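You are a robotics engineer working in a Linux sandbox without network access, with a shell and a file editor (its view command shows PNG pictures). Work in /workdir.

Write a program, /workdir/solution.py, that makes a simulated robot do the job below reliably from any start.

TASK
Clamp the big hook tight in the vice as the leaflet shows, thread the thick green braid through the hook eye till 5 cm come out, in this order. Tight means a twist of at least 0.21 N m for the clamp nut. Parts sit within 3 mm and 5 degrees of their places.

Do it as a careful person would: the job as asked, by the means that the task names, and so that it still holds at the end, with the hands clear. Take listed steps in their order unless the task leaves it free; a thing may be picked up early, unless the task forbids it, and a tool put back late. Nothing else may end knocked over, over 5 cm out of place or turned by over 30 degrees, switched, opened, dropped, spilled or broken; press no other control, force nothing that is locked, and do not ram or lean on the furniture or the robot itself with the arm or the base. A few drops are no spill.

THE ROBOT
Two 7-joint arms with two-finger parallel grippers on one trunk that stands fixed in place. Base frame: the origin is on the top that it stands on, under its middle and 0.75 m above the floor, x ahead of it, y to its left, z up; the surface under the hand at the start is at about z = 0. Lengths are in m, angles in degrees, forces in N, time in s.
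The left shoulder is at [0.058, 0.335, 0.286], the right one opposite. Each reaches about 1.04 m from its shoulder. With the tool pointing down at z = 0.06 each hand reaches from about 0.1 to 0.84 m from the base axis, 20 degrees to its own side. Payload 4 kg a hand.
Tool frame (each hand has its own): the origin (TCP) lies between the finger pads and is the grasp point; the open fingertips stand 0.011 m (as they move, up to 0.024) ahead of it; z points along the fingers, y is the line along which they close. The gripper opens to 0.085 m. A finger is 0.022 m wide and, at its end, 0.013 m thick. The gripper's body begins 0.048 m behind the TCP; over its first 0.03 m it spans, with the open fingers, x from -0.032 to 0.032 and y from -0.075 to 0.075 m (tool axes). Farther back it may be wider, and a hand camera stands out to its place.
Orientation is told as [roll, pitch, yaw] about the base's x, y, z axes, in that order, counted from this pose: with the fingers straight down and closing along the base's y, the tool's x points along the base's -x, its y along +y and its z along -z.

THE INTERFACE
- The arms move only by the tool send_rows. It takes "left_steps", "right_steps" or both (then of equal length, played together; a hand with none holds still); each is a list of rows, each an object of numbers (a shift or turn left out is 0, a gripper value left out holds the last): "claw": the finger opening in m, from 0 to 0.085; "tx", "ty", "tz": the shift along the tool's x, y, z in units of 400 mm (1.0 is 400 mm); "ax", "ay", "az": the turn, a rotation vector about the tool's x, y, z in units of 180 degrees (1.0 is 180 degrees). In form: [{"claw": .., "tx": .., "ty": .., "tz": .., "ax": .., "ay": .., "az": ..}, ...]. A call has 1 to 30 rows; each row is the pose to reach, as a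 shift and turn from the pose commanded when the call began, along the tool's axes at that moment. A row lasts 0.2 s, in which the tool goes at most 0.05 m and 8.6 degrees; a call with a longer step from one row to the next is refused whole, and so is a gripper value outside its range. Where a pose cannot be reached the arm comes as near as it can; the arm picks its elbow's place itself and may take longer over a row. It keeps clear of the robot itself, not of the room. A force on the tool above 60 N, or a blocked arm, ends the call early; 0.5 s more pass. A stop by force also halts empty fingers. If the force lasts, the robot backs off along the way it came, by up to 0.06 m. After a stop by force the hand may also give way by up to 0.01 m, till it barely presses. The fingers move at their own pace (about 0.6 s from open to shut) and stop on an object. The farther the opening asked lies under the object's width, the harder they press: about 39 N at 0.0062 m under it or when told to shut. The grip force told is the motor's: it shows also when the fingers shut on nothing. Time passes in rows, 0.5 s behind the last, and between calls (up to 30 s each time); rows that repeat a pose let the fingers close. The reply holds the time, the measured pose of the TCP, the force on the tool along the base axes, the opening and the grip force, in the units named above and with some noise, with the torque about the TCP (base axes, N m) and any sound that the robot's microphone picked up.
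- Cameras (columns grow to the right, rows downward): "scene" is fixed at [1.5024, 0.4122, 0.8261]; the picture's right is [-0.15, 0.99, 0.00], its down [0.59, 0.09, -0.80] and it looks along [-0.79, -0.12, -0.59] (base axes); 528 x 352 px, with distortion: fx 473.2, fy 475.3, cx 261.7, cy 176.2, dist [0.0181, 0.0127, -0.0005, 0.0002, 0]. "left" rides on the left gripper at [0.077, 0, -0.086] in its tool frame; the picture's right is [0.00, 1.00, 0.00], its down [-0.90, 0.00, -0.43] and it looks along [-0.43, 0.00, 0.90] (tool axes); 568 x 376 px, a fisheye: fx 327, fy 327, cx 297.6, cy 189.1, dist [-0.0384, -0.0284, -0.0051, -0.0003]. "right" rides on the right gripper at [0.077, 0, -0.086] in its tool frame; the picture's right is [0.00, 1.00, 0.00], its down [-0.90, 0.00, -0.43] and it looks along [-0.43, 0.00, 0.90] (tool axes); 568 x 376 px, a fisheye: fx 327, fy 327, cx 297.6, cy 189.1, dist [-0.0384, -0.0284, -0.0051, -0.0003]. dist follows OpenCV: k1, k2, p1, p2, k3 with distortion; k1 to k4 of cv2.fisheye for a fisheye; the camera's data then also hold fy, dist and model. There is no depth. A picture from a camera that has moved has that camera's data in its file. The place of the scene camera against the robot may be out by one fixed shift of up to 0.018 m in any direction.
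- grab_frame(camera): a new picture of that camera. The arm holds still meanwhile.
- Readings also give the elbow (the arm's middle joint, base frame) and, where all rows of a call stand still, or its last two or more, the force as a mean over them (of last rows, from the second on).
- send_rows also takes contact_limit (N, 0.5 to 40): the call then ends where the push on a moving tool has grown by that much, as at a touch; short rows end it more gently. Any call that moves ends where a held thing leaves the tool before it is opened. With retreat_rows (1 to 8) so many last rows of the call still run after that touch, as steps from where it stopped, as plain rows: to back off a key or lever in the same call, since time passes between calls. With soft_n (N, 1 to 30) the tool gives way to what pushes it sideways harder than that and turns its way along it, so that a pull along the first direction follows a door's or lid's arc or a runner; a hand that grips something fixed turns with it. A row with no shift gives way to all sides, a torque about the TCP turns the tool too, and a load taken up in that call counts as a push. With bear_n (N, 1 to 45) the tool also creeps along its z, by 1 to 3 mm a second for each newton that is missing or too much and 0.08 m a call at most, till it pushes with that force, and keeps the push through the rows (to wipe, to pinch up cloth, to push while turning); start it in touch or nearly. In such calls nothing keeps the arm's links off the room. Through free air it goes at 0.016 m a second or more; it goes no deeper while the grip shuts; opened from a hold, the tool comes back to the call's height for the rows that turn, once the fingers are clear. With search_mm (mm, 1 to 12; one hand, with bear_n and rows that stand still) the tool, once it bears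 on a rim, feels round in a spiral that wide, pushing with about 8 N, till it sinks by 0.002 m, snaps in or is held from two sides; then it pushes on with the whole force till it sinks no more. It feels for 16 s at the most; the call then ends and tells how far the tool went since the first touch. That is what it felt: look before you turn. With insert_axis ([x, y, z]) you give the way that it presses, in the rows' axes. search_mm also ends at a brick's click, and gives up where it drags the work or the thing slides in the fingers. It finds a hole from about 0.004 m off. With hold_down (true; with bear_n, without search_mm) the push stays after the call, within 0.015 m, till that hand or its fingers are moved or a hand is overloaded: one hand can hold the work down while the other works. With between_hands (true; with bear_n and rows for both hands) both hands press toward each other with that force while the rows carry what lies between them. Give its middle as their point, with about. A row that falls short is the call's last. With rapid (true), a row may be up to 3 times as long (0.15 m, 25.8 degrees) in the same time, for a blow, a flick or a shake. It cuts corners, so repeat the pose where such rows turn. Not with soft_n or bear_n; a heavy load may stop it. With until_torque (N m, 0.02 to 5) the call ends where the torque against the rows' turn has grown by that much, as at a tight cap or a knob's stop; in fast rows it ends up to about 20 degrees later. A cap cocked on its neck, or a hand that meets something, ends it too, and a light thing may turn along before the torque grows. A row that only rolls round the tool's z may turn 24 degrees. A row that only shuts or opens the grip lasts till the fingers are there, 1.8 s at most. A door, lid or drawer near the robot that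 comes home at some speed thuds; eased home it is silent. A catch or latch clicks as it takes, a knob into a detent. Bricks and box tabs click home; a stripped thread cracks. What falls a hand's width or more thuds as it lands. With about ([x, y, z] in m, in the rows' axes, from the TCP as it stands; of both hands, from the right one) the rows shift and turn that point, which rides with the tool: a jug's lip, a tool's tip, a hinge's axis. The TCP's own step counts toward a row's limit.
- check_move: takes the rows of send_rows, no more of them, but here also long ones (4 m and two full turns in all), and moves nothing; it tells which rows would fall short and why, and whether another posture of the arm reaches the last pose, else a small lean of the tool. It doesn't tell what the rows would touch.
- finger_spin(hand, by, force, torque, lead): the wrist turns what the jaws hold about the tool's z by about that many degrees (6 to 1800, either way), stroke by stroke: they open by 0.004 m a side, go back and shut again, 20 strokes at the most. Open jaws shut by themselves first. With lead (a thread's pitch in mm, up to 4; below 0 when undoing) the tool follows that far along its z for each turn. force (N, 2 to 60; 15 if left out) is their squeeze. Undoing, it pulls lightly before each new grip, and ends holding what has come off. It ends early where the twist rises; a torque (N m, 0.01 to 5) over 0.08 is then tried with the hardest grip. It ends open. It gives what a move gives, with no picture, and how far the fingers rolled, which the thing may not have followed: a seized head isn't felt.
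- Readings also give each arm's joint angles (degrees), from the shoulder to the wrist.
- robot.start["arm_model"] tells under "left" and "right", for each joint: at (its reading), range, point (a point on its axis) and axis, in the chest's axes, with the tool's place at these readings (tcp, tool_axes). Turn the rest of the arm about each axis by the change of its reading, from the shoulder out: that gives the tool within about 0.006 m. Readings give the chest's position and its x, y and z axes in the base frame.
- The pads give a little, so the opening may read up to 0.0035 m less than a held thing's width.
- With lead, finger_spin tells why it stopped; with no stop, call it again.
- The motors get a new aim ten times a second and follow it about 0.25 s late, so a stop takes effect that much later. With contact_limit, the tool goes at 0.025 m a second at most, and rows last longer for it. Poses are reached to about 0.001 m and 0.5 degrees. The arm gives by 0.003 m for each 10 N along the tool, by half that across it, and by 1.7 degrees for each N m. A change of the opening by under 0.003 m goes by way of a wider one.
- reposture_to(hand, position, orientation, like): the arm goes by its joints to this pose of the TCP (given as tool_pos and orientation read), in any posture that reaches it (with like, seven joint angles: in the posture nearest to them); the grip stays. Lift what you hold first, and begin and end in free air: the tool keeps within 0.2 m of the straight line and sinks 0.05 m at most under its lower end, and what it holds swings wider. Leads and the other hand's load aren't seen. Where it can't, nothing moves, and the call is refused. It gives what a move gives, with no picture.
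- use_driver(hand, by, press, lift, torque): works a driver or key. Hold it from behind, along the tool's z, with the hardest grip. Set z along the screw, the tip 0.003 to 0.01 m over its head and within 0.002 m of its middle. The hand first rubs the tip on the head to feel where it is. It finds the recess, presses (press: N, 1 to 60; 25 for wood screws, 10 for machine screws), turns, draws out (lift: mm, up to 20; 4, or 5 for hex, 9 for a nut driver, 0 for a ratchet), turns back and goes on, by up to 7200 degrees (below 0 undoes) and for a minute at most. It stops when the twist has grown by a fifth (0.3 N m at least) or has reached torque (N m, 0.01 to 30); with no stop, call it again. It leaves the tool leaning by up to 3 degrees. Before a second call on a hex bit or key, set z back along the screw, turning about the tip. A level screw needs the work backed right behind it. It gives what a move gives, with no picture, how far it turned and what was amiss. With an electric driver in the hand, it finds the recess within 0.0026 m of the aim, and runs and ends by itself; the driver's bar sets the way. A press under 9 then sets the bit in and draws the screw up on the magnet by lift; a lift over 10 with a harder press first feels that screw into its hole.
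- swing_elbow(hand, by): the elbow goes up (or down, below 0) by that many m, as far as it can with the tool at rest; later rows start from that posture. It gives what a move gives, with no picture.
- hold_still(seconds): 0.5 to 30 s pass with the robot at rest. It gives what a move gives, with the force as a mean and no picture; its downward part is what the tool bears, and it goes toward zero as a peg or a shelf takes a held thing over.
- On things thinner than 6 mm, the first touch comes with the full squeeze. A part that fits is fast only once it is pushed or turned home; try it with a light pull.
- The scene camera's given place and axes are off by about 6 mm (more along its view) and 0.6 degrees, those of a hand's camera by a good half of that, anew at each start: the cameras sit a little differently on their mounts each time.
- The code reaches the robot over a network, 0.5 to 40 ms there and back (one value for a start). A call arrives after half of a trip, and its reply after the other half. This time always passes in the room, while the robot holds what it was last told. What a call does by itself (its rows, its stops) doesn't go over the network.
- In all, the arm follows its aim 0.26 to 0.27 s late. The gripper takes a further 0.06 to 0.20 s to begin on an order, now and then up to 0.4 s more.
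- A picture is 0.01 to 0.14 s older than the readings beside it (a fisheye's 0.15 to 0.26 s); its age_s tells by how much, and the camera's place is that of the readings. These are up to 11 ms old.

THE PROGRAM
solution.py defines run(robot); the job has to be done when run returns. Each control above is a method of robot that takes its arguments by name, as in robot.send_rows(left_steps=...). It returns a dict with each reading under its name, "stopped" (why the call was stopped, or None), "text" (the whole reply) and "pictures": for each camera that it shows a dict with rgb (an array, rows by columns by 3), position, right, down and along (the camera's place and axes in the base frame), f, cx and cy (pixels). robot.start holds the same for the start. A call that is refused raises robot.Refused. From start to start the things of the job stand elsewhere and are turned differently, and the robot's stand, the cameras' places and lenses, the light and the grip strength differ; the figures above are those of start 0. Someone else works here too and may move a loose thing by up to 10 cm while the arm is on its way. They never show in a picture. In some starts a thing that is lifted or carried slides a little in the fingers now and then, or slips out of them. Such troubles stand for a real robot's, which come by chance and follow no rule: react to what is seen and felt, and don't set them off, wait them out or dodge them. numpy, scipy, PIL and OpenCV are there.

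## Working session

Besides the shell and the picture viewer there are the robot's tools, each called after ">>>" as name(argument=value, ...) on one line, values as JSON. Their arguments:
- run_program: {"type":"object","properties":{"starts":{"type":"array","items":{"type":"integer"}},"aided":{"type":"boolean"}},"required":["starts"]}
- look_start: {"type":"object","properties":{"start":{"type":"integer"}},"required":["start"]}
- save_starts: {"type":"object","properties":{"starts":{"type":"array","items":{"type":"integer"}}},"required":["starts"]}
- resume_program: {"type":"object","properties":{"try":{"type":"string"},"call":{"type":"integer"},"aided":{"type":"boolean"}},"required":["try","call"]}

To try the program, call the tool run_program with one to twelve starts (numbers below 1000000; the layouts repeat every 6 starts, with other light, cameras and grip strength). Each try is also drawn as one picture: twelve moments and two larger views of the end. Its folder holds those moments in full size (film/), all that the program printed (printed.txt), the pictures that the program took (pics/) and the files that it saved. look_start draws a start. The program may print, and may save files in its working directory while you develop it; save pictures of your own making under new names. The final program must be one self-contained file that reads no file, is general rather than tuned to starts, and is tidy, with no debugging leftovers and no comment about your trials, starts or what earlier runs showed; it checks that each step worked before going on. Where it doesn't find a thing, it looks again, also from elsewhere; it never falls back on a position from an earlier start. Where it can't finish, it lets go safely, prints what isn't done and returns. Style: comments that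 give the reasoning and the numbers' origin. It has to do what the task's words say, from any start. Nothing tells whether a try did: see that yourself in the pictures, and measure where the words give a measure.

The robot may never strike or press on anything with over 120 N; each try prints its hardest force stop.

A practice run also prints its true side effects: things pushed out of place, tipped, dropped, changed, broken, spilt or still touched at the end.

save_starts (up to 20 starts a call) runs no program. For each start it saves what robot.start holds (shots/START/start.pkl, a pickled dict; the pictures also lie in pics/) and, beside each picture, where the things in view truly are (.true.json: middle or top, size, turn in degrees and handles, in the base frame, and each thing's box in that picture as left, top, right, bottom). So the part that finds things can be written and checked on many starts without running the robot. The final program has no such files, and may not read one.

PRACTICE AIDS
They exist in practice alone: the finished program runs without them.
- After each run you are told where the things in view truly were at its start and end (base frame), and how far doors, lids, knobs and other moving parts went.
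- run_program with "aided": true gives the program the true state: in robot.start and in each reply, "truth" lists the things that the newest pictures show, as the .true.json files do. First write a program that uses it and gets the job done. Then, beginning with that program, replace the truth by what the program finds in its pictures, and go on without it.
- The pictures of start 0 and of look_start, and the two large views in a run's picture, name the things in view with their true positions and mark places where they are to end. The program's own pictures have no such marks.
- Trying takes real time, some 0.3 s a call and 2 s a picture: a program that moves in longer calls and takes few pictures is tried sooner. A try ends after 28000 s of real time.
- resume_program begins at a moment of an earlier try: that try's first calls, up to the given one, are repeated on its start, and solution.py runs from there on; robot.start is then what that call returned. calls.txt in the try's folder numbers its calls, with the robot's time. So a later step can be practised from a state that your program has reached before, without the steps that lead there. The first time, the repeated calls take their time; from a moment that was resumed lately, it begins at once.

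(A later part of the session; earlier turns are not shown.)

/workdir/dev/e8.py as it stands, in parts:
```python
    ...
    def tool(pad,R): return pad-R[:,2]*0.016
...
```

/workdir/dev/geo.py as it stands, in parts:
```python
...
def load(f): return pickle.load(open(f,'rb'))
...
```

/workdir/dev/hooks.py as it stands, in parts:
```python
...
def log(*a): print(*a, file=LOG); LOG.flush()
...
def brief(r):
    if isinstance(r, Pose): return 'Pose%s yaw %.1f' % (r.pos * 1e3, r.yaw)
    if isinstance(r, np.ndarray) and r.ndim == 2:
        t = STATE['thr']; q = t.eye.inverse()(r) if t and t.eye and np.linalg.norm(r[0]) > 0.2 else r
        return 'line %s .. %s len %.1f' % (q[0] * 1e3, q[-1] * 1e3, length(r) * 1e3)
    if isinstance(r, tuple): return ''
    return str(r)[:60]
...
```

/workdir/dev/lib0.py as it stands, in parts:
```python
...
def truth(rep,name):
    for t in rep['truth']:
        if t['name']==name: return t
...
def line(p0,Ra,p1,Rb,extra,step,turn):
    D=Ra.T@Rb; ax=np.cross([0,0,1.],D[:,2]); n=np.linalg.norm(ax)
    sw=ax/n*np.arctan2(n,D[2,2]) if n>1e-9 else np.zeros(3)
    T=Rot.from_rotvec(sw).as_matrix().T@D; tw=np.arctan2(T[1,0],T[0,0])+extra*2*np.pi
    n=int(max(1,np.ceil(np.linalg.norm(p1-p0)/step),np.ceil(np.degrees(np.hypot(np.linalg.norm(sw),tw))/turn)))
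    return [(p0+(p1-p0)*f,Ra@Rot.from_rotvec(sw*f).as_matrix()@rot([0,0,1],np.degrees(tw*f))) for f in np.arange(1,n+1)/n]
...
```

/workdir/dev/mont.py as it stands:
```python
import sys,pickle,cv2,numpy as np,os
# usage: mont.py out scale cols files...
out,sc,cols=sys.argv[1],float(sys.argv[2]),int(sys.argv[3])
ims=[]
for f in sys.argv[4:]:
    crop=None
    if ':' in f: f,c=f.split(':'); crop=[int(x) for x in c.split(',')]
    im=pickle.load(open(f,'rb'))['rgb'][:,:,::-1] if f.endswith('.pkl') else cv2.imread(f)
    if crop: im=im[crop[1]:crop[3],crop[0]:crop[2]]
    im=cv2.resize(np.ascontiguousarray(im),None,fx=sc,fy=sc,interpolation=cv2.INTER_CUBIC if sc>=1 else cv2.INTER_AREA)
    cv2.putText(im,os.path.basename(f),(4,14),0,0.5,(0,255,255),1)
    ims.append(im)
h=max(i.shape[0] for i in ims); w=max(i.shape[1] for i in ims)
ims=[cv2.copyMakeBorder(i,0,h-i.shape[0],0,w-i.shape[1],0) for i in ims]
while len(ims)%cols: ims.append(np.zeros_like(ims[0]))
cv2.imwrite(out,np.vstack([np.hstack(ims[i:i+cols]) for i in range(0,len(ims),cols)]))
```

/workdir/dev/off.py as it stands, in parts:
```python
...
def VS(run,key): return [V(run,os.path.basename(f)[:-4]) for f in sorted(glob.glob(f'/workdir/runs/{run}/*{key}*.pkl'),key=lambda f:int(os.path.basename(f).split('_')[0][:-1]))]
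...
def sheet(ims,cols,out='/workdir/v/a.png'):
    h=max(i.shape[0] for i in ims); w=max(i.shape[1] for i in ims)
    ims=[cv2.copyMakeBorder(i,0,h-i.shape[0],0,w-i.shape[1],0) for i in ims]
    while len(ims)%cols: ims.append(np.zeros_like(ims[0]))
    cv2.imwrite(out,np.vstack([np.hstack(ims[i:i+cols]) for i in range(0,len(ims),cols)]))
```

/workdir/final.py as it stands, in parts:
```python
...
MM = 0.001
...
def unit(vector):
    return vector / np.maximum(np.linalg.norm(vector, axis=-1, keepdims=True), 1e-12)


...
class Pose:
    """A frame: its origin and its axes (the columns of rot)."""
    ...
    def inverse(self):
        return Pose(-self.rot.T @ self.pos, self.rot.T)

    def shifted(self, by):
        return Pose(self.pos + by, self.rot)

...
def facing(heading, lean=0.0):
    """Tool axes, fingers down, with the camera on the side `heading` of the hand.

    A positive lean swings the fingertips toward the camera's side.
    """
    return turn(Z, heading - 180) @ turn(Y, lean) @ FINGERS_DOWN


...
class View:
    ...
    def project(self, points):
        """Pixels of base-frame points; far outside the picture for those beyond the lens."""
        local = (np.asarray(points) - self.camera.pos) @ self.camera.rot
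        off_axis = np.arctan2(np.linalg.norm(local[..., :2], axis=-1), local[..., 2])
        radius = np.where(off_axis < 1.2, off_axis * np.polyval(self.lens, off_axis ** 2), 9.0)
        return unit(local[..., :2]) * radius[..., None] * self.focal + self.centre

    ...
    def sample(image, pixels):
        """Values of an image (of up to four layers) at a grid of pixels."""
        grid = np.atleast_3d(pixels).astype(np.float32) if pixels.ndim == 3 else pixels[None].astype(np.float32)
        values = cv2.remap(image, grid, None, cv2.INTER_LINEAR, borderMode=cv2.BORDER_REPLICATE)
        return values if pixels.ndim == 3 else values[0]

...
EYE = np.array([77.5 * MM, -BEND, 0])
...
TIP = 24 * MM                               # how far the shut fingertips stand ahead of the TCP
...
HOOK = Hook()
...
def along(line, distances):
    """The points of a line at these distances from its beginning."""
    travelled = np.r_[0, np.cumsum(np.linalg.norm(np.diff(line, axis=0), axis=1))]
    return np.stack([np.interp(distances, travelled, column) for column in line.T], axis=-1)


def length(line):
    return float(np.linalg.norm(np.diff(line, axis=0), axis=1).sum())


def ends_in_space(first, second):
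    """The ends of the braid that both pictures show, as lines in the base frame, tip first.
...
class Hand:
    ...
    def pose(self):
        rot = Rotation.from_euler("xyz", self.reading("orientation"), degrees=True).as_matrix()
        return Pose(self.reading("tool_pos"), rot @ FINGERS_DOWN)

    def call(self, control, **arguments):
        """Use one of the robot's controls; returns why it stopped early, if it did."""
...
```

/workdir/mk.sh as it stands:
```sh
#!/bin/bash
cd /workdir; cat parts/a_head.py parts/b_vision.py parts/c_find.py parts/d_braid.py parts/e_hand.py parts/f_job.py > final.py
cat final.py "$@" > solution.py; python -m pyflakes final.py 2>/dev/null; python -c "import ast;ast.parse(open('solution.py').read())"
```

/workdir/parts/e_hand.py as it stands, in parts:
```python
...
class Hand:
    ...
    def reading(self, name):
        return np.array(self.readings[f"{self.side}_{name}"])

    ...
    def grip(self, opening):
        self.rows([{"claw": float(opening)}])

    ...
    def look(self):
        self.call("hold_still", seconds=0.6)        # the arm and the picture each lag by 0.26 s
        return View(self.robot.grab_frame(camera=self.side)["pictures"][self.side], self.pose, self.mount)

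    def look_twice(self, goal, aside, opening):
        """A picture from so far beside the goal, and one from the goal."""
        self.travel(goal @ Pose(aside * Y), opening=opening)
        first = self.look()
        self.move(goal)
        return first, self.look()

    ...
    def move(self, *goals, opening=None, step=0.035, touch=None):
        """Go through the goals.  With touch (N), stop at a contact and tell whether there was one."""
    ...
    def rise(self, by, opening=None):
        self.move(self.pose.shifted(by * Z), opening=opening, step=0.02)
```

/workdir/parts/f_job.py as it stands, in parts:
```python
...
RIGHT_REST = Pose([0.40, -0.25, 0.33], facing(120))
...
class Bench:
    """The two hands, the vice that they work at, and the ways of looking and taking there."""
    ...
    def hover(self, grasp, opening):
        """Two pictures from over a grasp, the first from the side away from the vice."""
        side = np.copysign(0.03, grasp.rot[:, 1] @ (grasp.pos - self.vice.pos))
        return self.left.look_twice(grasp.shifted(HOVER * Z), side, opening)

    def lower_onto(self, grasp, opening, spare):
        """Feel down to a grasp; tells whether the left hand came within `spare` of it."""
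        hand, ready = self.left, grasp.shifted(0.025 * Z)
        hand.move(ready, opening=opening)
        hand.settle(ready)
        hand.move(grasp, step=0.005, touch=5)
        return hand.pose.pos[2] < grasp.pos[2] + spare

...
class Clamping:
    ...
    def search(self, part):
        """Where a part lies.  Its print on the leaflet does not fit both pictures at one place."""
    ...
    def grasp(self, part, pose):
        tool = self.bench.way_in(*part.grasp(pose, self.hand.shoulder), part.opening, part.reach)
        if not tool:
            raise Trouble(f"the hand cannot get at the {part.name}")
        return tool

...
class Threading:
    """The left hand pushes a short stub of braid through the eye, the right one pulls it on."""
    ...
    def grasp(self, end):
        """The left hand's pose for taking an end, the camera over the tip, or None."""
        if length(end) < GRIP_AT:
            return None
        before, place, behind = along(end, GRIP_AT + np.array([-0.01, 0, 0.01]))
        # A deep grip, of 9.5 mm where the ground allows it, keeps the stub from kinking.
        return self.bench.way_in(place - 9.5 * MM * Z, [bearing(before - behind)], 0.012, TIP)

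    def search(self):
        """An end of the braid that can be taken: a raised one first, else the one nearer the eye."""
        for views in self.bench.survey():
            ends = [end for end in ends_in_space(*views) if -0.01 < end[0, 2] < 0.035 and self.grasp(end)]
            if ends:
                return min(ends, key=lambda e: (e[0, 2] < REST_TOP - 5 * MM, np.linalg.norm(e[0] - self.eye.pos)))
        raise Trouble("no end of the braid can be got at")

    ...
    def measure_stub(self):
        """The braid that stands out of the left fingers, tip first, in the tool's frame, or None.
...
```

```bash
cd /workdir && for k in 24 25 26 27 28 29; do echo == $k; sed -n '/STEP find_eye/,$p' runs/015_start$k/log.txt | sed -n '/STEP search/,/STEP measure_stub/p' | awk '/STEP measure_stub/{print;exit} {print}' | grep -E "STEP measure|#[0-9]+ pick" | tail -3 | cut -c1-190; done; for k in 20 21 22 23; do grep -E "#[0-9]+ pick_braid" runs/014_start$k/log.txt | tail -2 | head -1 | cut -c1-190; done; python dev/mont.py v/a.png 0.8 3 runs/015_start25/{49,50,51}[lr]*.pkl runs/015_start26/{49,50,51}[lr]*.pkl runs/015_start29/{49,50,51}[lr]*.pkl
```

```text
== 24
  #215 pick l send_r 466.6 [399.12  40.48  36.1 ] [   0.2    0.  -140.6] F [ 0.2  0.3 -0.8] T [0.   0.01 0.02] w 0.0123 0.0 q7 -25.2  
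  #216 pick l send_r 467.6 [399.82  41.05  36.  ] [  -0.2   -0.3 -140.6] F [-0.2 -0.2  0.8] T [0.01 0.01 0.  ] w 0.0 32.4 q7 -25.3  
STEP measure_stub  -> line [32.15 -1.76 21.65] .. [11.26  0.22 15.79] len 22.0 #223
== 25
  #218 pick l send_r 458.2 [405.72  51.72  34.4 ] [   0.2   -0.4 -136. ] F [-0.3 -0.2  0.5] T [0.01 0.04 0.02] w 0.0125 0.0 q7 -27.8  
  #219 pick l send_r 459.1 [405.72  51.72  34.4 ] [   0.2   -0.4 -136. ] F [-0.3  0.9 -0.9] T [-0.03 -0.01 -0.02] w 0.0 33.8 q7 -27.8  
STEP measure_stub  -> None #232
== 26
  #218 pick l send_r 454.8 [402.6   44.82  34.8 ] [   0.2   -0.1 -134.6] F [0.6 0.1 0.3] T [-0.03  0.01 -0.04] w 0.0125 0.1 q7 -29.9  
  #219 pick l send_r 455.8 [402.67  44.75  34.7 ] [  -0.1   -0.4 -134.6] F [-0.4 -0.2 -0.4] T [-0.03 -0.01  0.02] w 0.0001 33.2 q7 -30.0  
STEP measure_stub  -> line [ 22.46 -19.04  22.93] .. [11.48 -0.76 13.84] len 24.1 #226
== 27
  #214 pick l send_r 457.1 [374.39  35.14  35.1 ] [  -0.1   -0.1 -135.9] F [-0.3 -0.4  0.3] T [ 0.03 -0.02  0.02] w 0.0119 0.0 q7 -30.2  
  #215 pick l send_r 458.2 [374.39  35.14  35.  ] [  -0.1   -0.1 -135.9] F [ 0.2 -0.1  0.2] T [ 0.01 -0.01  0.02] w 0.0 24.3 q7 -30.2  
STEP measure_stub  -> line [34.57  0.58 20.6 ] .. [10.95  0.35 14.93] len 24.7 #222
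== 28
  #257 pick l send_r 506.9 [387.93  35.73  35.4 ] [  -0.1   -0.1 -139.3] F [-0.9  1.6  1.1] T [ 0.03 -0.03 -0.02] w 0.0121 0.1 q7 -27.0  
  #258 pick l send_r 507.8 [388.01  35.8   35.3 ] [  -0.1   -0.1 -139.3] F [-0.2  0.   0.4] T [-0.03 -0.01  0.  ] w 0.0002 29.4 q7 -27.0  
STEP measure_stub  -> line [32.78 -2.61 25.26] .. [11.53 -0.05 14.5 ] len 24.2 #265
== 29
  #218 pick l send_r 459.0 [395.85  26.77  34.5 ] [   0.2    0.  -136.9] F [-0.7 -0.9  0.8] T [-0.01 -0.01  0.  ] w 0.0124 0.1 q7 -29.6  
  #219 pick l send_r 460.2 [395.85  26.91  34.4 ] [   0.2    0.  -136.9] F [ 0.4  0.1 -0.1] T [ 0.04 -0.01  0.04] w 0.0 30.4 q7 -29.6  
STEP measure_stub  -> line [19.69 18.25 27.57] .. [10.13  0.32 16.39] len 23.7 #232
  #188 pick_braid l send_r 417.5 [401.13  45.49  35.2 ] [  -0.3    0.2 -136. ] F [0.1 0.6 0.3] T [-0.02  0.01 -0.02] w 0.0 28.4 q7 -30.3  
  #218 pick_braid l send_r 457.6 [372.86  33.44  36.3 ] [   0.    0. -136.] F [ 0.3 -0.2  0.4] T [0.   0.01 0.01] w 0.0 27.2 q7 -31.9  
  #193 pick_braid l send_r 424.2 [388.66  35.95  33.1 ] [  -0.3    0.2 -139.4] F [ 0.6  0.6 -0.5] T [ 0.01 -0.01 -0.01] w 0.0001 24.3 q7 -27.7  
  #189 pick_braid l send_r 423.8 [395.36  26.13  35.3 ] [  -0.1   -0.1 -136.5] F [-0.2 -0.5 -0.1] T [-0.01  0.    0.02] w 0.0 26.0 q7 -31.6  
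```

View /workdir/v/a.png

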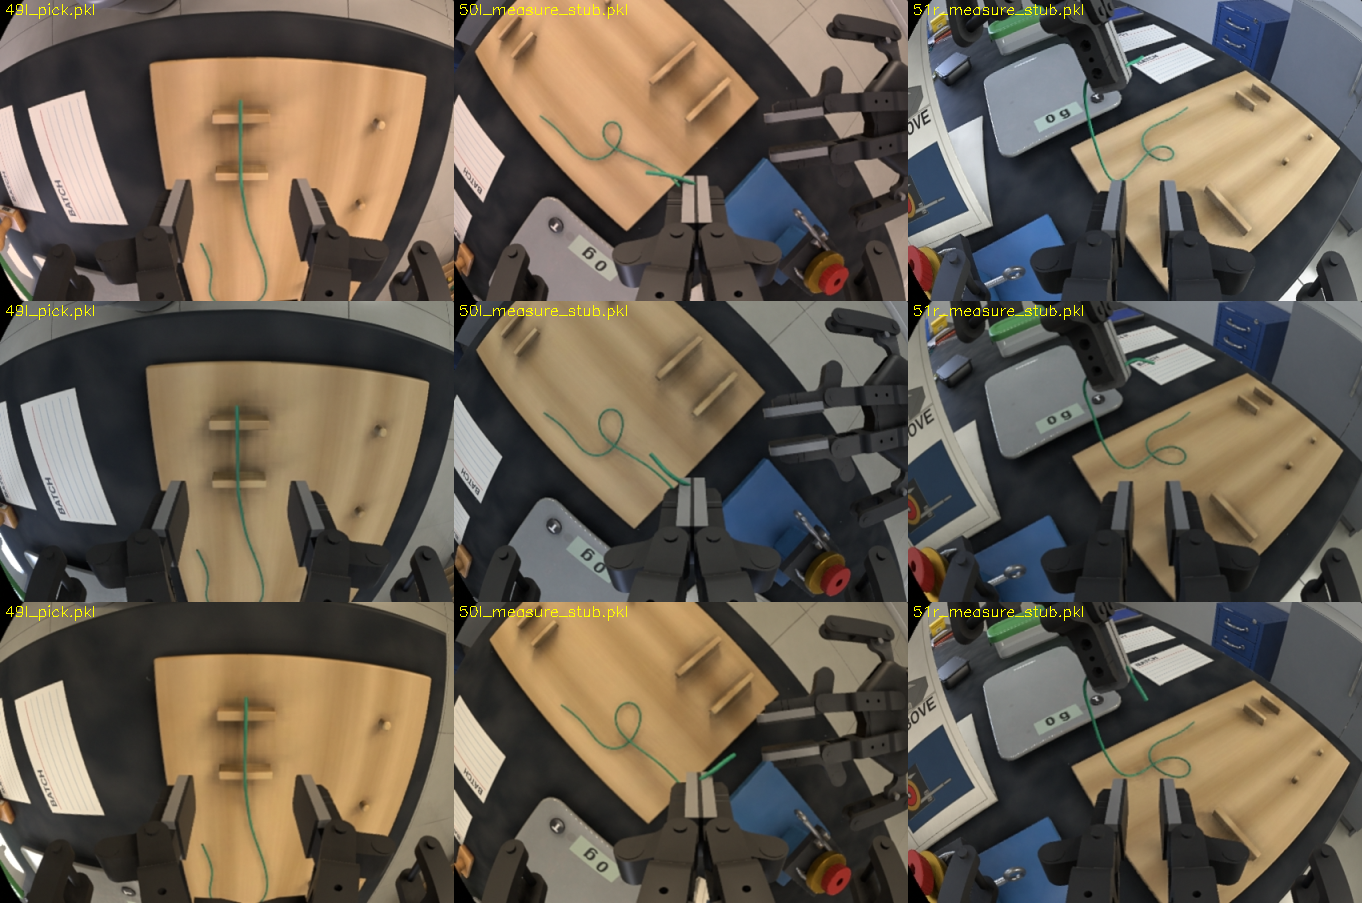

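```bash
cd /workdir && cat > dev/base.py <<'E'

import glob
def load_bench(robot):
    """Bench with the calibration of an earlier run on this start."""
    T = robot.start.get('truth'); best = None
    for f in glob.glob('/workdir/runs/01[5-9]_start*/state.pkl') + glob.glob('/workdir/runs/0[2-9]*_start*/state.pkl'):
        s = pickle.load(open(f, 'rb'))
        try: p = pickle.load(open(glob.glob(f.replace('state.pkl', '*l_*.pkl'))[0], 'rb'))
        except Exception: continue
        pics = robot.start.get('pictures') or {}
        if KEY is not None: ok = KEY in f
        else: ok = abs(p['f'] - pics['left']['f']) + abs(p['cx'] - pics['left']['cx']) + abs(p['cy'] - pics['left']['cy']) < 1e-6
        if ok and s['vice']: best = s, f; break
    s, f = best; log('state from', f)
    robot.start.setdefault('arm_model', s['model'])
    if 'left' not in (robot.start.get('pictures') or {}) or 'right' not in robot.start['pictures']:
        robot.start['pictures'] = {k: dict(right=X, down=Y, along=Z, position=Z) for k in ('left', 'right')}
    b = Bench(robot); b.left.mount, b.right.mount = (Pose(*m) for m in s['mounts']); b.vice = Pose(*s['vice']); b.obstacles = s['obstacles']
    return b
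KEY = None
E
cat > dev/x1.py <<'E'
def _run(robot):
    b = load_bench(robot); t = Threading(b); L = b.left
    b.right.rise(0.07); b.right.move(RIGHT_REST); L.rise(0.06); L.move(b.vice @ Pose([0.3, 0.05, 0.3], facing(180)))
    t.eye = b.vice @ HOOK.seat @ Pose(EYE)
    seen = t.search()
    for claw, s in [(0.001, 35), (0.001, 33), (0.001, 37), (0.0005, 35), (0.0015, 35), (0.0005, 33), (0.0005, 37), (0, 37), (0, 33), (0, 35)]:
        globals()['GRIP_AT'] = s * MM
        first, second = b.hover(t.grasp(seen), 0.05)
        ends = [end for end in ends_in_space(second, first) if np.linalg.norm(end[0] - seen[0]) < 0.03]
        seen = max(ends, key=length); g = t.grasp(seen)
        b.lower_onto(g, 0.012, 0.013); at = L.pose
        L.grip(claw); out = []
        for up in (0, 0.025):
            if up: L.rise(up)
            v = L.look(); c = np.array(v.truth['thick green braid']['corners']); tip = c[np.argmin(np.linalg.norm(c - v.tool(TIP * Z + 0.035 * X), axis=1))]
            out.append((v.tool.inverse()(tip) * 1e3).round().tolist())
        print('claw', claw, 's', s, 'z %.1f' % (at.pos[2] * 1e3), out, L.reading('width'), L.reading('grasp_force'), v.name[:2])
        L.move(at, step=0.01); L.grip(0.012); L.rise(0.03)
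E
./mk.sh dev/hooks.py dev/base.py dev/x1.py; sed -i 's/^def look_twice/def look_twice/' parts/e_hand.py; echo ok
```

```text
ok
```

>>> run_program(starts=[25,26], aided=true)

```text
start 25: the program ran to its end; ended at 67 s after 58 calls; force stops 0; side effects: sea braid is still touched; picture: runs/016_start25/film.png
truly, at the start (base frame, m): big hook middle [0.67, 0.288, 0.023], turned 44.0 degrees; clamp disc middle [0.752, 0.368, 0.015], turned 44.0 degrees; clamp nut middle [0.803, 0.417, 0.019], turned 44.0 degrees; thick green braid middle [0.637, 0.397, 0.012]; hook eye top [0.715, 0.305, 0.023], turned 44.0 degrees; kitchen scale tare button middle [0.517, 0.423, 0.019], slid to -0.0 (shut 0.0, open 0.002); kitchen scale middle [0.417, 0.445, 0.009], turned 45.0 degrees; vice leaflet middle [0.227, 0.182, 0.133], turned 38.0 degrees; rubber stamp middle [0.431, 0.629, 0.039], turned 135.0 degrees; tying vice middle [0.495, 0.177, 0.053], turned 45.0 degrees; lid middle [0.279, 0.633, 0.059], turned 45.0 degrees; batch card middle [0.601, 0.566, 0.0], turned 49.0 degrees; batch card middle [0.527, 0.647, 0.0], turned 45.0 degrees; rig tub middle [0.279, 0.633, 0.03], turned 45.0 degrees; vice parts board middle [0.685, 0.38, 0.011], turned 44.0 degrees; ink pad middle [0.453, 0.742, 0.008], turned 45.0 degrees
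truly, at the end (base frame, m): big hook middle [0.67, 0.288, 0.023], turned 44.0 degrees; clamp disc middle [0.752, 0.368, 0.015], turned 44.0 degrees; clamp nut middle [0.803, 0.417, 0.019], turned 44.0 degrees; thick green braid middle [0.673, 0.424, 0.023]; hook eye top [0.715, 0.305, 0.023], turned 44.0 degrees; vice parts board middle [0.685, 0.38, 0.011], turned 44.0 degrees; batch card middle [0.601, 0.566, 0.0], turned 49.0 degrees; kitchen scale tare button middle [0.517, 0.423, 0.019], slid to -0.0 (shut 0.0, open 0.002); batch card middle [0.527, 0.647, 0.0], turned 45.0 degrees; kitchen scale middle [0.417, 0.445, 0.009], turned 45.0 degrees; rubber stamp middle [0.431, 0.629, 0.039], turned 135.0 degrees; ink pad middle [0.453, 0.742, 0.008], turned 45.0 degrees; tying vice middle [0.495, 0.177, 0.053], turned 45.0 degrees
truly, parts that move: kitchen scale tare button slides from 0 (shut) to 2 (open) mm: -0 at the start, -0 to -0 on the way, -0 at the end; ink pad lid turns from 0 (shut) to 180 (open) degrees: 180 at the start, 180 to 180 on the way, 180 at the end
claw 0.001 s 35 z 33.3 [[36.0, -1.0, 12.0], [35.0, -0.0, 23.0]] 0.0 32.3 06
claw 0.001 s 33 z 33.7 [[31.0, 10.0, 13.0], [29.0, 12.0, 17.0]] 0.0001 35.7 10
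Traceback (most recent call last):
  File "solution.py", line 1369, in run
    try: _run(robot)
         ~~~~^^^^^^^
  File "solution.py", line 1401, in _run
    seen = max(ends, key=length); g = t.grasp(seen)
ValueError: max() iterable argument is empty

start 26: the program ran to its end; ended at 209 s after 211 calls; force stops 0; side effects: none; picture: runs/016_start26/film.png
truly, at the start (base frame, m): big hook middle [0.674, 0.281, 0.023], turned 45.0 degrees; clamp disc middle [0.755, 0.362, 0.015], turned 45.0 degrees; clamp nut middle [0.805, 0.412, 0.019], turned 45.0 degrees; thick green braid middle [0.64, 0.39, 0.012]; hook eye top [0.719, 0.299, 0.023], turned 45.0 degrees; vice leaflet middle [0.241, 0.162, 0.133], turned 46.0 degrees; kitchen scale middle [0.417, 0.445, 0.009], turned 45.0 degrees; kitchen scale tare button middle [0.517, 0.423, 0.019], slid to -0.0 (shut 0.0, open 0.002); tying vice middle [0.495, 0.177, 0.053], turned 45.0 degrees; rubber stamp middle [0.431, 0.629, 0.039], turned 135.0 degrees; lid middle [0.279, 0.633, 0.059], turned 45.0 degrees; batch card middle [0.601, 0.566, 0.0], turned 49.0 degrees; batch card middle [0.527, 0.647, 0.0], turned 45.0 degrees; rig tub middle [0.279, 0.633, 0.03], turned 45.0 degrees; ink pad middle [0.453, 0.742, 0.008], turned 45.0 degrees; vice parts board middle [0.688, 0.373, 0.011], turned 45.0 degrees
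truly, at the end (base frame, m): big hook middle [0.674, 0.281, 0.023], turned 45.0 degrees; clamp disc middle [0.755, 0.362, 0.015], turned 45.0 degrees; clamp nut middle [0.805, 0.412, 0.019], turned 45.0 degrees; thick green braid middle [0.645, 0.407, 0.011]; hook eye top [0.719, 0.299, 0.023], turned 45.0 degrees; vice parts board middle [0.688, 0.373, 0.011], turned 45.0 degrees; batch card middle [0.601, 0.566, 0.0], turned 49.0 degrees; kitchen scale tare button middle [0.517, 0.423, 0.019], slid to -0.0 (shut 0.0, open 0.002); batch card middle [0.527, 0.647, 0.0], turned 45.0 degrees; kitchen scale middle [0.417, 0.445, 0.009], turned 45.0 degrees; tying vice middle [0.495, 0.177, 0.053], turned 45.0 degrees; ink pad middle [0.453, 0.742, 0.008], turned 45.0 degrees
truly, parts that move: kitchen scale tare button slides from 0 (shut) to 2 (open) mm: -0 at the start, -0 to -0 on the way, -0 at the end; ink pad lid turns from 0 (shut) to 180 (open) degrees: 180 at the start, 180 to 180 on the way, 180 at the end
claw 0.001 s 35 z 33.1 [[16.0, -2.0, 14.0], [30.0, -4.0, 24.0]] 0.0 33.1 06
claw 0.001 s 33 z 34.9 [[32.0, -6.0, 16.0], [31.0, -2.0, 23.0]] 0.0 35.6 10
claw 0.001 s 37 z 35.8 [[36.0, -4.0, 17.0], [32.0, -3.0, 28.0]] 0.0 35.8 14
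claw 0.0005 s 35 z 45.2 [[29.0, -3.0, 15.0], [28.0, -4.0, 15.0]] 0.0001 32.8 18
claw 0.0015 s 35 z 33.5 [[32.0, -4.0, 10.0], [31.0, -2.0, 12.0]] 0.0002 38.3 22
claw 0.0005 s 33 z 44.3 [[30.0, -2.0, 23.0], [29.0, -3.0, 46.0]] 0.0 32.7 26
claw 0.0005 s 37 z 45.1 [[30.0, -5.0, 17.0], [29.0, -4.0, 43.0]] 0.0001 32.5 30
claw 0 s 37 z 45.1 [[31.0, -4.0, 17.0], [32.0, -4.0, 41.0]] 0.0 32.4 34
claw 0 s 33 z 45.2 [[23.0, 3.0, 8.0], [29.0, 1.0, 40.0]] 0.0 33.1 38
claw 0 s 35 z 45.1 [[28.0, -1.0, 15.0], [28.0, -0.0, 40.0]] 0.0 33.0 42
```

```bash
cd /workdir && ls runs/016_start26/*.pkl | head -8; C=200,80,400,260; python dev/mont.py v/a.png 1.35 5 $(for n in 05 06 09 10 12; do ls runs/016_start25/${n}l*.pkl | sed "s/$/:$C/"; done) $(for n in 05 06 09 10 13 14 17 18 21 22 24 25 26 29 30; do ls runs/016_start26/${n}l*.pkl | sed "s/$/:$C/"; done)
```

```text
runs/016_start26/01l_survey.pkl
runs/016_start26/02l_survey.pkl
runs/016_start26/03l_?.pkl
runs/016_start26/04l_?.pkl
runs/016_start26/05l_?.pkl
runs/016_start26/06l_?.pkl
runs/016_start26/07l_?.pkl
runs/016_start26/08l_?.pkl
```

View /workdir/v/a.png

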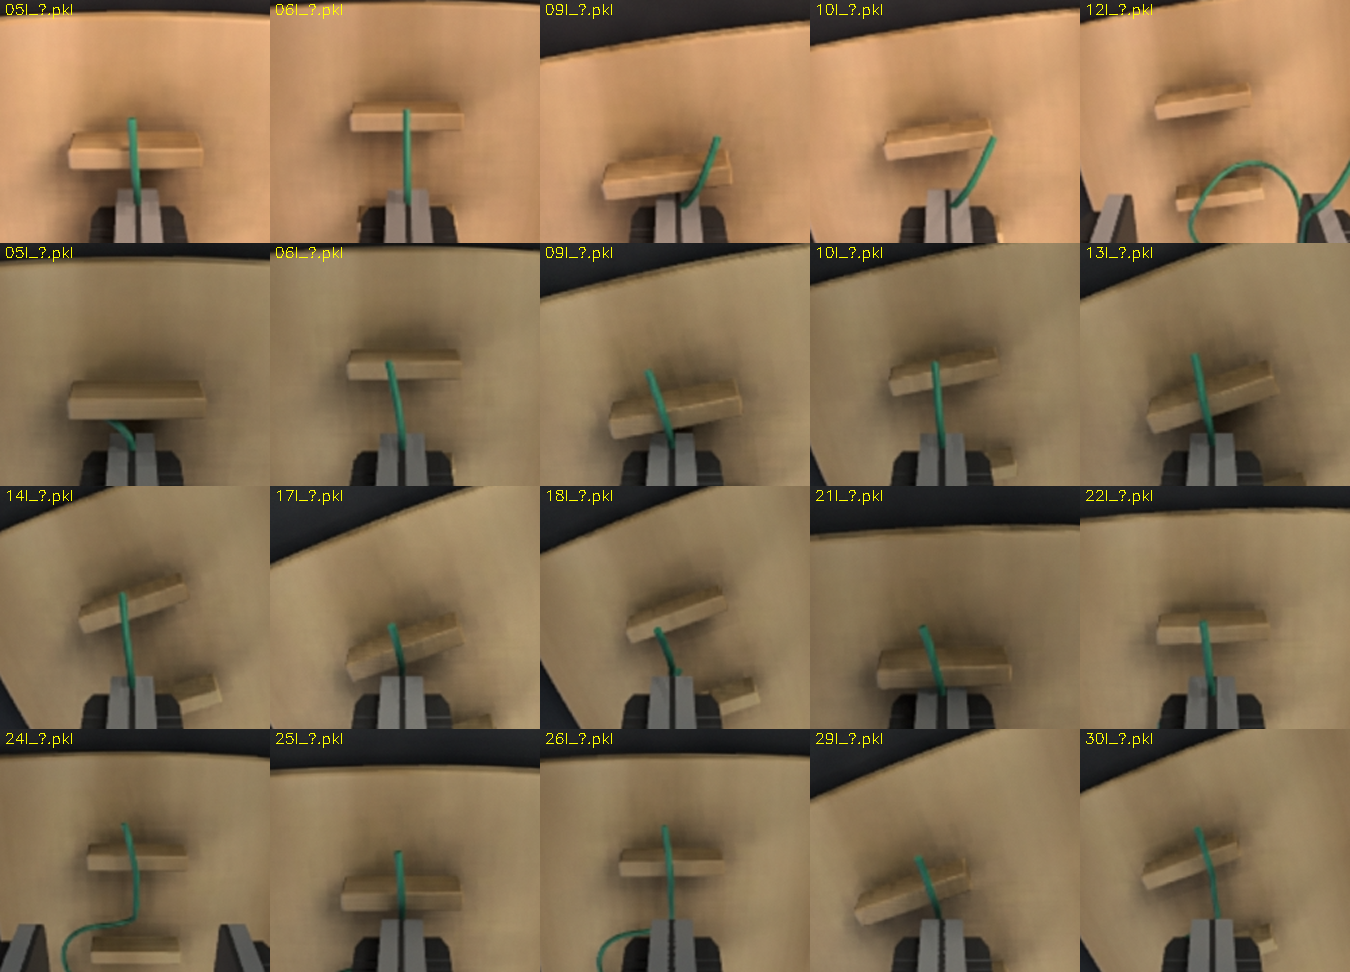

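```bash
cd /workdir && cat > dev/x1.py <<'E'
def _run(robot):
    b = load_bench(robot); t = Threading(b); L = b.left
    b.right.rise(0.07); b.right.move(RIGHT_REST); L.rise(0.06); L.move(b.vice @ Pose([0.3, 0.05, 0.3], facing(180)))
    def rd(): return '%.1f/%.0f' % (L.reading('width') * 1e3, L.reading('grasp_force'))
    out = []
    for claw in (4, 3, 2.5, 2, 1.5, 1, 0.5):
        L.grip(0.012); L.grip(claw * MM); a = rd(); L.call('hold_still', seconds=1); out.append((claw, a, rd()))
    print('empty', out)
    t.eye = b.vice @ HOOK.seat @ Pose(EYE)
    seen = t.search()
    first, second = b.hover(t.grasp(seen), 0.05)
    ends = [end for end in ends_in_space(second, first) if np.linalg.norm(end[0] - seen[0]) < 0.03]
    seen = max(ends, key=length); g = t.grasp(seen)
    b.lower_onto(g, 0.012, 0.013); at = L.pose
    for claw in (4, 3, 2.6, 2.3, 2.0, 1.8):
        L.grip(claw * MM); out = [rd()]
        for up in (0, 0.006):
            if up: L.rise(up)
            v = L.look(); c = np.array(v.truth['thick green braid']['corners']); tip = c[np.argmin(np.linalg.norm(c - v.tool(TIP * Z + 0.035 * X), axis=1))]
            out.append((v.tool.inverse()(tip) * 1e3).round().tolist())
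        print('claw', claw, out, rd(), v.name[:2])
        L.move(at, step=0.01); L.grip(0.012)
E
./mk.sh dev/hooks.py dev/base.py dev/x1.py
```

```text
(no output)
```

>>> run_program(starts=[25], aided=true)

```text
start 25: the program ran to its end; ended at 98 s after 92 calls; force stops 0; side effects: vice board is still touched; picture: runs/017_start25/film.png
truly, at the start (base frame, m): big hook middle [0.67, 0.288, 0.023], turned 44.0 degrees; clamp disc middle [0.752, 0.368, 0.015], turned 44.0 degrees; clamp nut middle [0.803, 0.417, 0.019], turned 44.0 degrees; thick green braid middle [0.637, 0.397, 0.012]; hook eye top [0.715, 0.305, 0.023], turned 44.0 degrees; kitchen scale tare button middle [0.517, 0.423, 0.019], slid to -0.0 (shut 0.0, open 0.002); kitchen scale middle [0.417, 0.445, 0.009], turned 45.0 degrees; vice leaflet middle [0.227, 0.182, 0.133], turned 38.0 degrees; rubber stamp middle [0.431, 0.629, 0.039], turned 135.0 degrees; tying vice middle [0.495, 0.177, 0.053], turned 45.0 degrees; lid middle [0.279, 0.633, 0.059], turned 45.0 degrees; batch card middle [0.601, 0.566, 0.0], turned 49.0 degrees; batch card middle [0.527, 0.647, 0.0], turned 45.0 degrees; rig tub middle [0.279, 0.633, 0.03], turned 45.0 degrees; vice parts board middle [0.685, 0.38, 0.011], turned 44.0 degrees; ink pad middle [0.453, 0.742, 0.008], turned 45.0 degrees
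truly, at the end (base frame, m): big hook middle [0.67, 0.288, 0.023], turned 44.0 degrees; clamp disc middle [0.752, 0.368, 0.015], turned 44.0 degrees; clamp nut middle [0.803, 0.417, 0.018], turned 44.0 degrees; thick green braid middle [0.638, 0.397, 0.012]; hook eye top [0.715, 0.305, 0.023], turned 44.0 degrees; vice parts board middle [0.685, 0.38, 0.01], turned 44.0 degrees; batch card middle [0.601, 0.566, 0.0], turned 49.0 degrees; kitchen scale tare button middle [0.517, 0.423, 0.019], slid to -0.0 (shut 0.0, open 0.002); batch card middle [0.527, 0.647, 0.0], turned 45.0 degrees; kitchen scale middle [0.417, 0.445, 0.009], turned 45.0 degrees; rubber stamp middle [0.431, 0.629, 0.039], turned 135.0 degrees; ink pad middle [0.453, 0.742, 0.008], turned 45.0 degrees; tying vice middle [0.495, 0.177, 0.053], turned 45.0 degrees
truly, parts that move: kitchen scale tare button slides from 0 (shut) to 2 (open) mm: -0 at the start, -0 to -0 on the way, -0 at the end; ink pad lid turns from 0 (shut) to 180 (open) degrees: 180 at the start, 180 to 180 on the way, 180 at the end
empty [(4, '2.7/0', '2.7/0'), (3, '2.1/0', '2.1/0'), (2.5, '2.2/0', '2.2/0'), (2, '2.3/0', '2.3/0'), (1.5, '0.1/34', '0.1/35'), (1, '0.0/35', '0.0/34'), (0.5, '0.1/35', '0.1/34')]
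claw 4 ['4.8/0', [36.0, -1.0, 13.0], [36.0, -1.0, 19.0]] 4.8/0 06
claw 3 ['3.4/0', [36.0, -1.0, 13.0], [35.0, -1.0, 19.0]] 3.4/0 08
claw 2.6 ['3.1/0', [37.0, -0.0, 13.0], [36.0, -2.0, 19.0]] 3.1/0 10
claw 2.3 ['2.2/0', [35.0, -1.0, 13.0], [36.0, -1.0, 18.0]] 2.2/0 12
claw 2.0 ['1.7/1', [35.0, 1.0, 13.0], [35.0, 0.0, 19.0]] 1.7/2 14
claw 1.8 ['1.5/2', [36.0, -1.0, 13.0], [36.0, 0.0, 19.0]] 1.5/2 16
```

```bash
cd /workdir && cat > dev/x1.py <<'E'
def _run(robot):
    b = load_bench(robot); t = Threading(b); L = b.left
    b.right.rise(0.07); b.right.move(RIGHT_REST); L.rise(0.06); L.move(b.vice @ Pose([0.3, 0.05, 0.3], facing(180)))
    def rd(h=L): return '%.1f/%.1f' % (h.reading('width') * 1e3, h.reading('grasp_force'))
    def tip():
        v = L.look(); c = np.array(v.truth['thick green braid']['corners']); tip = c[np.argmin(np.linalg.norm(c - v.tool(TIP * Z + 0.035 * X), axis=1))]
        return (v.tool.inverse()(tip) * 1e3).round().astype(int).tolist()
    for h in (L, b.right):
        out = []
        for claw in (1.8, 1.75, 1.71, 1.69, 1.6, 1.55, 1.8):
            h.grip(0.012); h.grip(claw * MM); out.append('%s:%s' % (claw, rd(h)))
        print('empty', *out)
    t.eye = b.vice @ HOOK.seat @ Pose(EYE)
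    seen = t.search()
    first, second = b.hover(t.grasp(seen), 0.05)
    ends = [end for end in ends_in_space(second, first) if np.linalg.norm(end[0] - seen[0]) < 0.03]
    seen = max(ends, key=length); g = t.grasp(seen)
    b.lower_onto(g, 0.012, 0.013); at = L.pose
    for claw, via in ((1.75, None), (1.75, 5), (1.75, None), (1.75, 5), (1.75, None), (1.75, 5)):
        if via: L.grip(via * MM)
        L.grip(claw * MM); out = [rd()]
        L.rise(0.025); out += [tip(), rd()]
        print('via', via, *out)
        L.move(at, step=0.01); L.grip(0.012)
    L.grip(1.75 * MM); print(rd())
    s = t.measure_stub(); print(brief(s), tip(), rd())
    L.move(L.pose.shifted(0.1 * Z), L.pose); print(tip(), rd())
E
./mk.sh dev/hooks.py dev/base.py dev/x1.py
```

```text
(no output)
```

>>> run_program(starts=[26,27], aided=true)

```text
start 26: the program ran to its end; ended at 125 s after 108 calls; force stops 0; side effects: none; picture: runs/018_start26/film.png
truly, at the start (base frame, m): big hook middle [0.674, 0.281, 0.023], turned 45.0 degrees; clamp disc middle [0.755, 0.362, 0.015], turned 45.0 degrees; clamp nut middle [0.805, 0.412, 0.019], turned 45.0 degrees; thick green braid middle [0.64, 0.39, 0.012]; hook eye top [0.719, 0.299, 0.023], turned 45.0 degrees; vice leaflet middle [0.241, 0.162, 0.133], turned 46.0 degrees; kitchen scale middle [0.417, 0.445, 0.009], turned 45.0 degrees; kitchen scale tare button middle [0.517, 0.423, 0.019], slid to -0.0 (shut 0.0, open 0.002); tying vice middle [0.495, 0.177, 0.053], turned 45.0 degrees; rubber stamp middle [0.431, 0.629, 0.039], turned 135.0 degrees; lid middle [0.279, 0.633, 0.059], turned 45.0 degrees; batch card middle [0.601, 0.566, 0.0], turned 49.0 degrees; batch card middle [0.527, 0.647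, 0.0], turned 45.0 degrees; rig tub middle [0.279, 0.633, 0.03], turned 45.0 degrees; ink pad middle [0.453, 0.742, 0.008], turned 45.0 degrees; vice parts board middle [0.688, 0.373, 0.011], turned 45.0 degrees
truly, at the end (base frame, m): big hook middle [0.674, 0.281, 0.023], turned 45.0 degrees; clamp disc middle [0.755, 0.362, 0.015], turned 45.0 degrees; clamp nut middle [0.805, 0.412, 0.019], turned 45.0 degrees; thick green braid middle [0.644, 0.398, 0.011]; hook eye top [0.719, 0.299, 0.023], turned 45.0 degrees; kitchen scale tare button middle [0.517, 0.423, 0.019], slid to -0.0 (shut 0.0, open 0.002); vice parts board middle [0.688, 0.373, 0.011], turned 45.0 degrees; tying vice middle [0.495, 0.177, 0.053], turned 45.0 degrees; kitchen scale middle [0.417, 0.445, 0.009], turned 45.0 degrees; batch card middle [0.601, 0.566, 0.0], turned 49.0 degrees; vice leaflet middle [0.241, 0.162, 0.133], turned 46.0 degrees; rubber stamp middle [0.431, 0.629, 0.039], turned 135.0 degrees; batch card middle [0.527, 0.647, 0.0], turned 45.0 degrees
truly, parts that move: kitchen scale tare button slides from 0 (shut) to 2 (open) mm: -0 at the start, -0 to -0 on the way, -0 at the end; ink pad lid turns from 0 (shut) to 180 (open) degrees: 180 at the start, 180 to 180 on the way, 180 at the end
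empty 1.8:1.6/0.0 1.75:0.9/0.2 1.71:2.2/0.1 1.69:2.1/0.1 1.6:0.0/31.9 1.55:0.0/32.7 1.8:2.2/0.0
empty 1.8:1.7/0.0 1.75:1.3/0.1 1.71:0.8/0.1 1.69:1.3/0.1 1.6:0.0/32.9 1.55:0.0/33.1 1.8:1.9/0.0
via None 2.7/0.1 [36, -2, 38] 2.7/0.1
via 5 1.5/0.2 [33, 0, 12] 1.5/1.3
via None 1.5/0.5 [34, 1, 19] 1.5/1.1
via 5 2.0/0.1 [40, 6, 40] 2.0/0.0
via None 2.2/0.1 [10, -7, 48] 2.2/0.0
via 5 10.3/0.0 [21, 17, 49] 2.6/0.1
1.4/0.3
None [-41, -52, 136] 1.4/0.0
[-43, -52, 135] 1.4/0.2

start 27: the program ran to its end; ended at 124 s after 109 calls; force stops 0; side effects: none; picture: runs/018_start27/film.png
truly, at the start (base frame, m): big hook middle [0.659, 0.254, 0.023], turned 44.0 degrees; clamp disc middle [0.742, 0.334, 0.015], turned 44.0 degrees; clamp nut middle [0.792, 0.383, 0.019], turned 44.0 degrees; thick green braid middle [0.627, 0.364, 0.012]; hook eye top [0.704, 0.272, 0.023], turned 44.0 degrees; kitchen scale tare button middle [0.517, 0.423, 0.019], slid to -0.0 (shut 0.0, open 0.002); kitchen scale middle [0.417, 0.445, 0.009], turned 45.0 degrees; rubber stamp middle [0.431, 0.629, 0.039], turned 135.0 degrees; vice leaflet middle [0.222, 0.18, 0.133], turned 40.0 degrees; batch card middle [0.601, 0.566, 0.0], turned 49.0 degrees; tying vice middle [0.495, 0.177, 0.053], turned 45.0 degrees; lid middle [0.279, 0.633, 0.059], turned 45.0 degrees; batch card middle [0.527, 0.647, 0.0], turned 45.0 degrees; vice parts board middle [0.675, 0.346, 0.011], turned 44.0 degrees; rig tub middle [0.279, 0.633, 0.03], turned 45.0 degrees; ink pad middle [0.453, 0.742, 0.008], turned 45.0 degrees
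truly, at the end (base frame, m): big hook middle [0.658, 0.253, 0.023], turned 44.0 degrees; clamp disc middle [0.741, 0.334, 0.015], turned 44.0 degrees; clamp nut middle [0.791, 0.382, 0.019], turned 44.0 degrees; thick green braid middle [0.633, 0.37, 0.013]; hook eye top [0.704, 0.271, 0.023], turned 44.0 degrees; vice parts board middle [0.674, 0.345, 0.011], turned 44.0 degrees; kitchen scale tare button middle [0.517, 0.423, 0.019], slid to -0.0 (shut 0.0, open 0.002); tying vice middle [0.495, 0.177, 0.053], turned 45.0 degrees; kitchen scale middle [0.417, 0.445, 0.009], turned 45.0 degrees; batch card middle [0.601, 0.566, 0.0], turned 49.0 degrees; vice leaflet middle [0.222, 0.18, 0.133], turned 40.0 degrees; rubber stamp middle [0.431, 0.629, 0.039], turned 135.0 degrees; batch card middle [0.527, 0.647, 0.0], turned 45.0 degrees
truly, parts that move: kitchen scale tare button slides from 0 (shut) to 2 (open) mm: -0 at the start, -0 to -0 on the way, -0 at the end; ink pad lid turns from 0 (shut) to 180 (open) degrees: 180 at the start, 180 to 180 on the way, 180 at the end
empty 1.8:1.3/0.1 1.75:1.0/0.1 1.71:1.5/0.1 1.69:1.0/0.0 1.6:0.2/20.9 1.55:0.0/22.6 1.8:2.1/0.1
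empty 1.8:1.0/0.0 1.75:2.5/0.1 1.71:1.1/0.0 1.69:2.0/0.1 1.6:0.0/21.3 1.55:0.0/22.7 1.8:2.0/0.1
via None 2.0/0.0 [38, -1, 36] 2.0/0.0
via 5 10.4/0.0 [35, 1, 19] 1.8/0.6
via None 1.7/0.5 [37, 0, 18] 1.7/1.0
via 5 10.0/0.0 [37, 1, 23] 1.7/0.1
via None 1.3/1.4 [39, 1, 21] 1.3/2.1
via 5 1.9/1.1 [37, 1, 28] 1.9/1.4
2.7/0.4
None [-56, -24, 136] 2.7/0.0
[-57, -26, 138] 2.7/0.0
```

```bash
cd /workdir && cat > dev/t19.py <<'E'
exec(open('/workdir/dev/off.py').read())
ims=[]
for k in range(24,30):
    r=f'015_start{k}'; vs=[v for v in VS(r,'l_pick') if v.eye][:2]
    e=max(ends_in_space(vs[1],vs[0]),key=lambda e:e[0,2]*(length(e)>0.04)); d=unit((along(e,0.045)-e[0])*[1,1,0]); n=np.cross(Z,d)
    s,t=np.meshgrid(np.arange(-10,70,0.2),np.arange(-12,12,0.2))
    P=e[0]*[1,1,0]+0.021*Z+MM*(s[...,None]*d+t[...,None]*n)
    im=vs[1].sample(vs[1].rgb,vs[1].project(P))[:,:,::-1].copy()
    for x in range(0,70,10): cv2.line(im,(50+5*x,0),(50+5*x,15),(255,0,255),1)
    for x in (24,46): cv2.line(im,(50+5*x,90),(50+5*x,120),(0,0,255),1)
    ims.append(im); print(k,along(e,np.arange(0,0.06,0.01))[:,2]*1e3)
sheet(ims,2)
E
python dev/t19.py
```

```text
24 [110.44 113.77 117.17 119.3  113.36 111.83]
25 [105.14 108.44 111.68 113.62 107.41 105.61]
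26 [22.19 23.51 22.28 20.7  21.25 23.05]
27 [20.45 22.54 21.7  20.49 20.6  22.62]
28 [22.12 23.42 22.4  20.59 21.71 22.7 ]
29 [21.28 23.   21.74 20.47 21.47 22.88]
```

```bash
cd /workdir && sed -i 's/key=lambda e:e\[0,2\]\*(length(e)>0.04)/key=lambda e:e[0,2]*(length(e)>0.04)*(e[0,2]<0.04)/' dev/t19.py && python dev/t19.py
```

```text
24 [23.69 24.27 23.13 22.28 22.23 24.62]
25 [22.93 22.09 20.52 19.52 20.21 21.73]
26 [22.19 23.51 22.28 20.7  21.25 23.05]
27 [20.45 22.54 21.7  20.49 20.6  22.62]
28 [22.12 23.42 22.4  20.59 21.71 22.7 ]
29 [21.28 23.   21.74 20.47 21.47 22.88]
```

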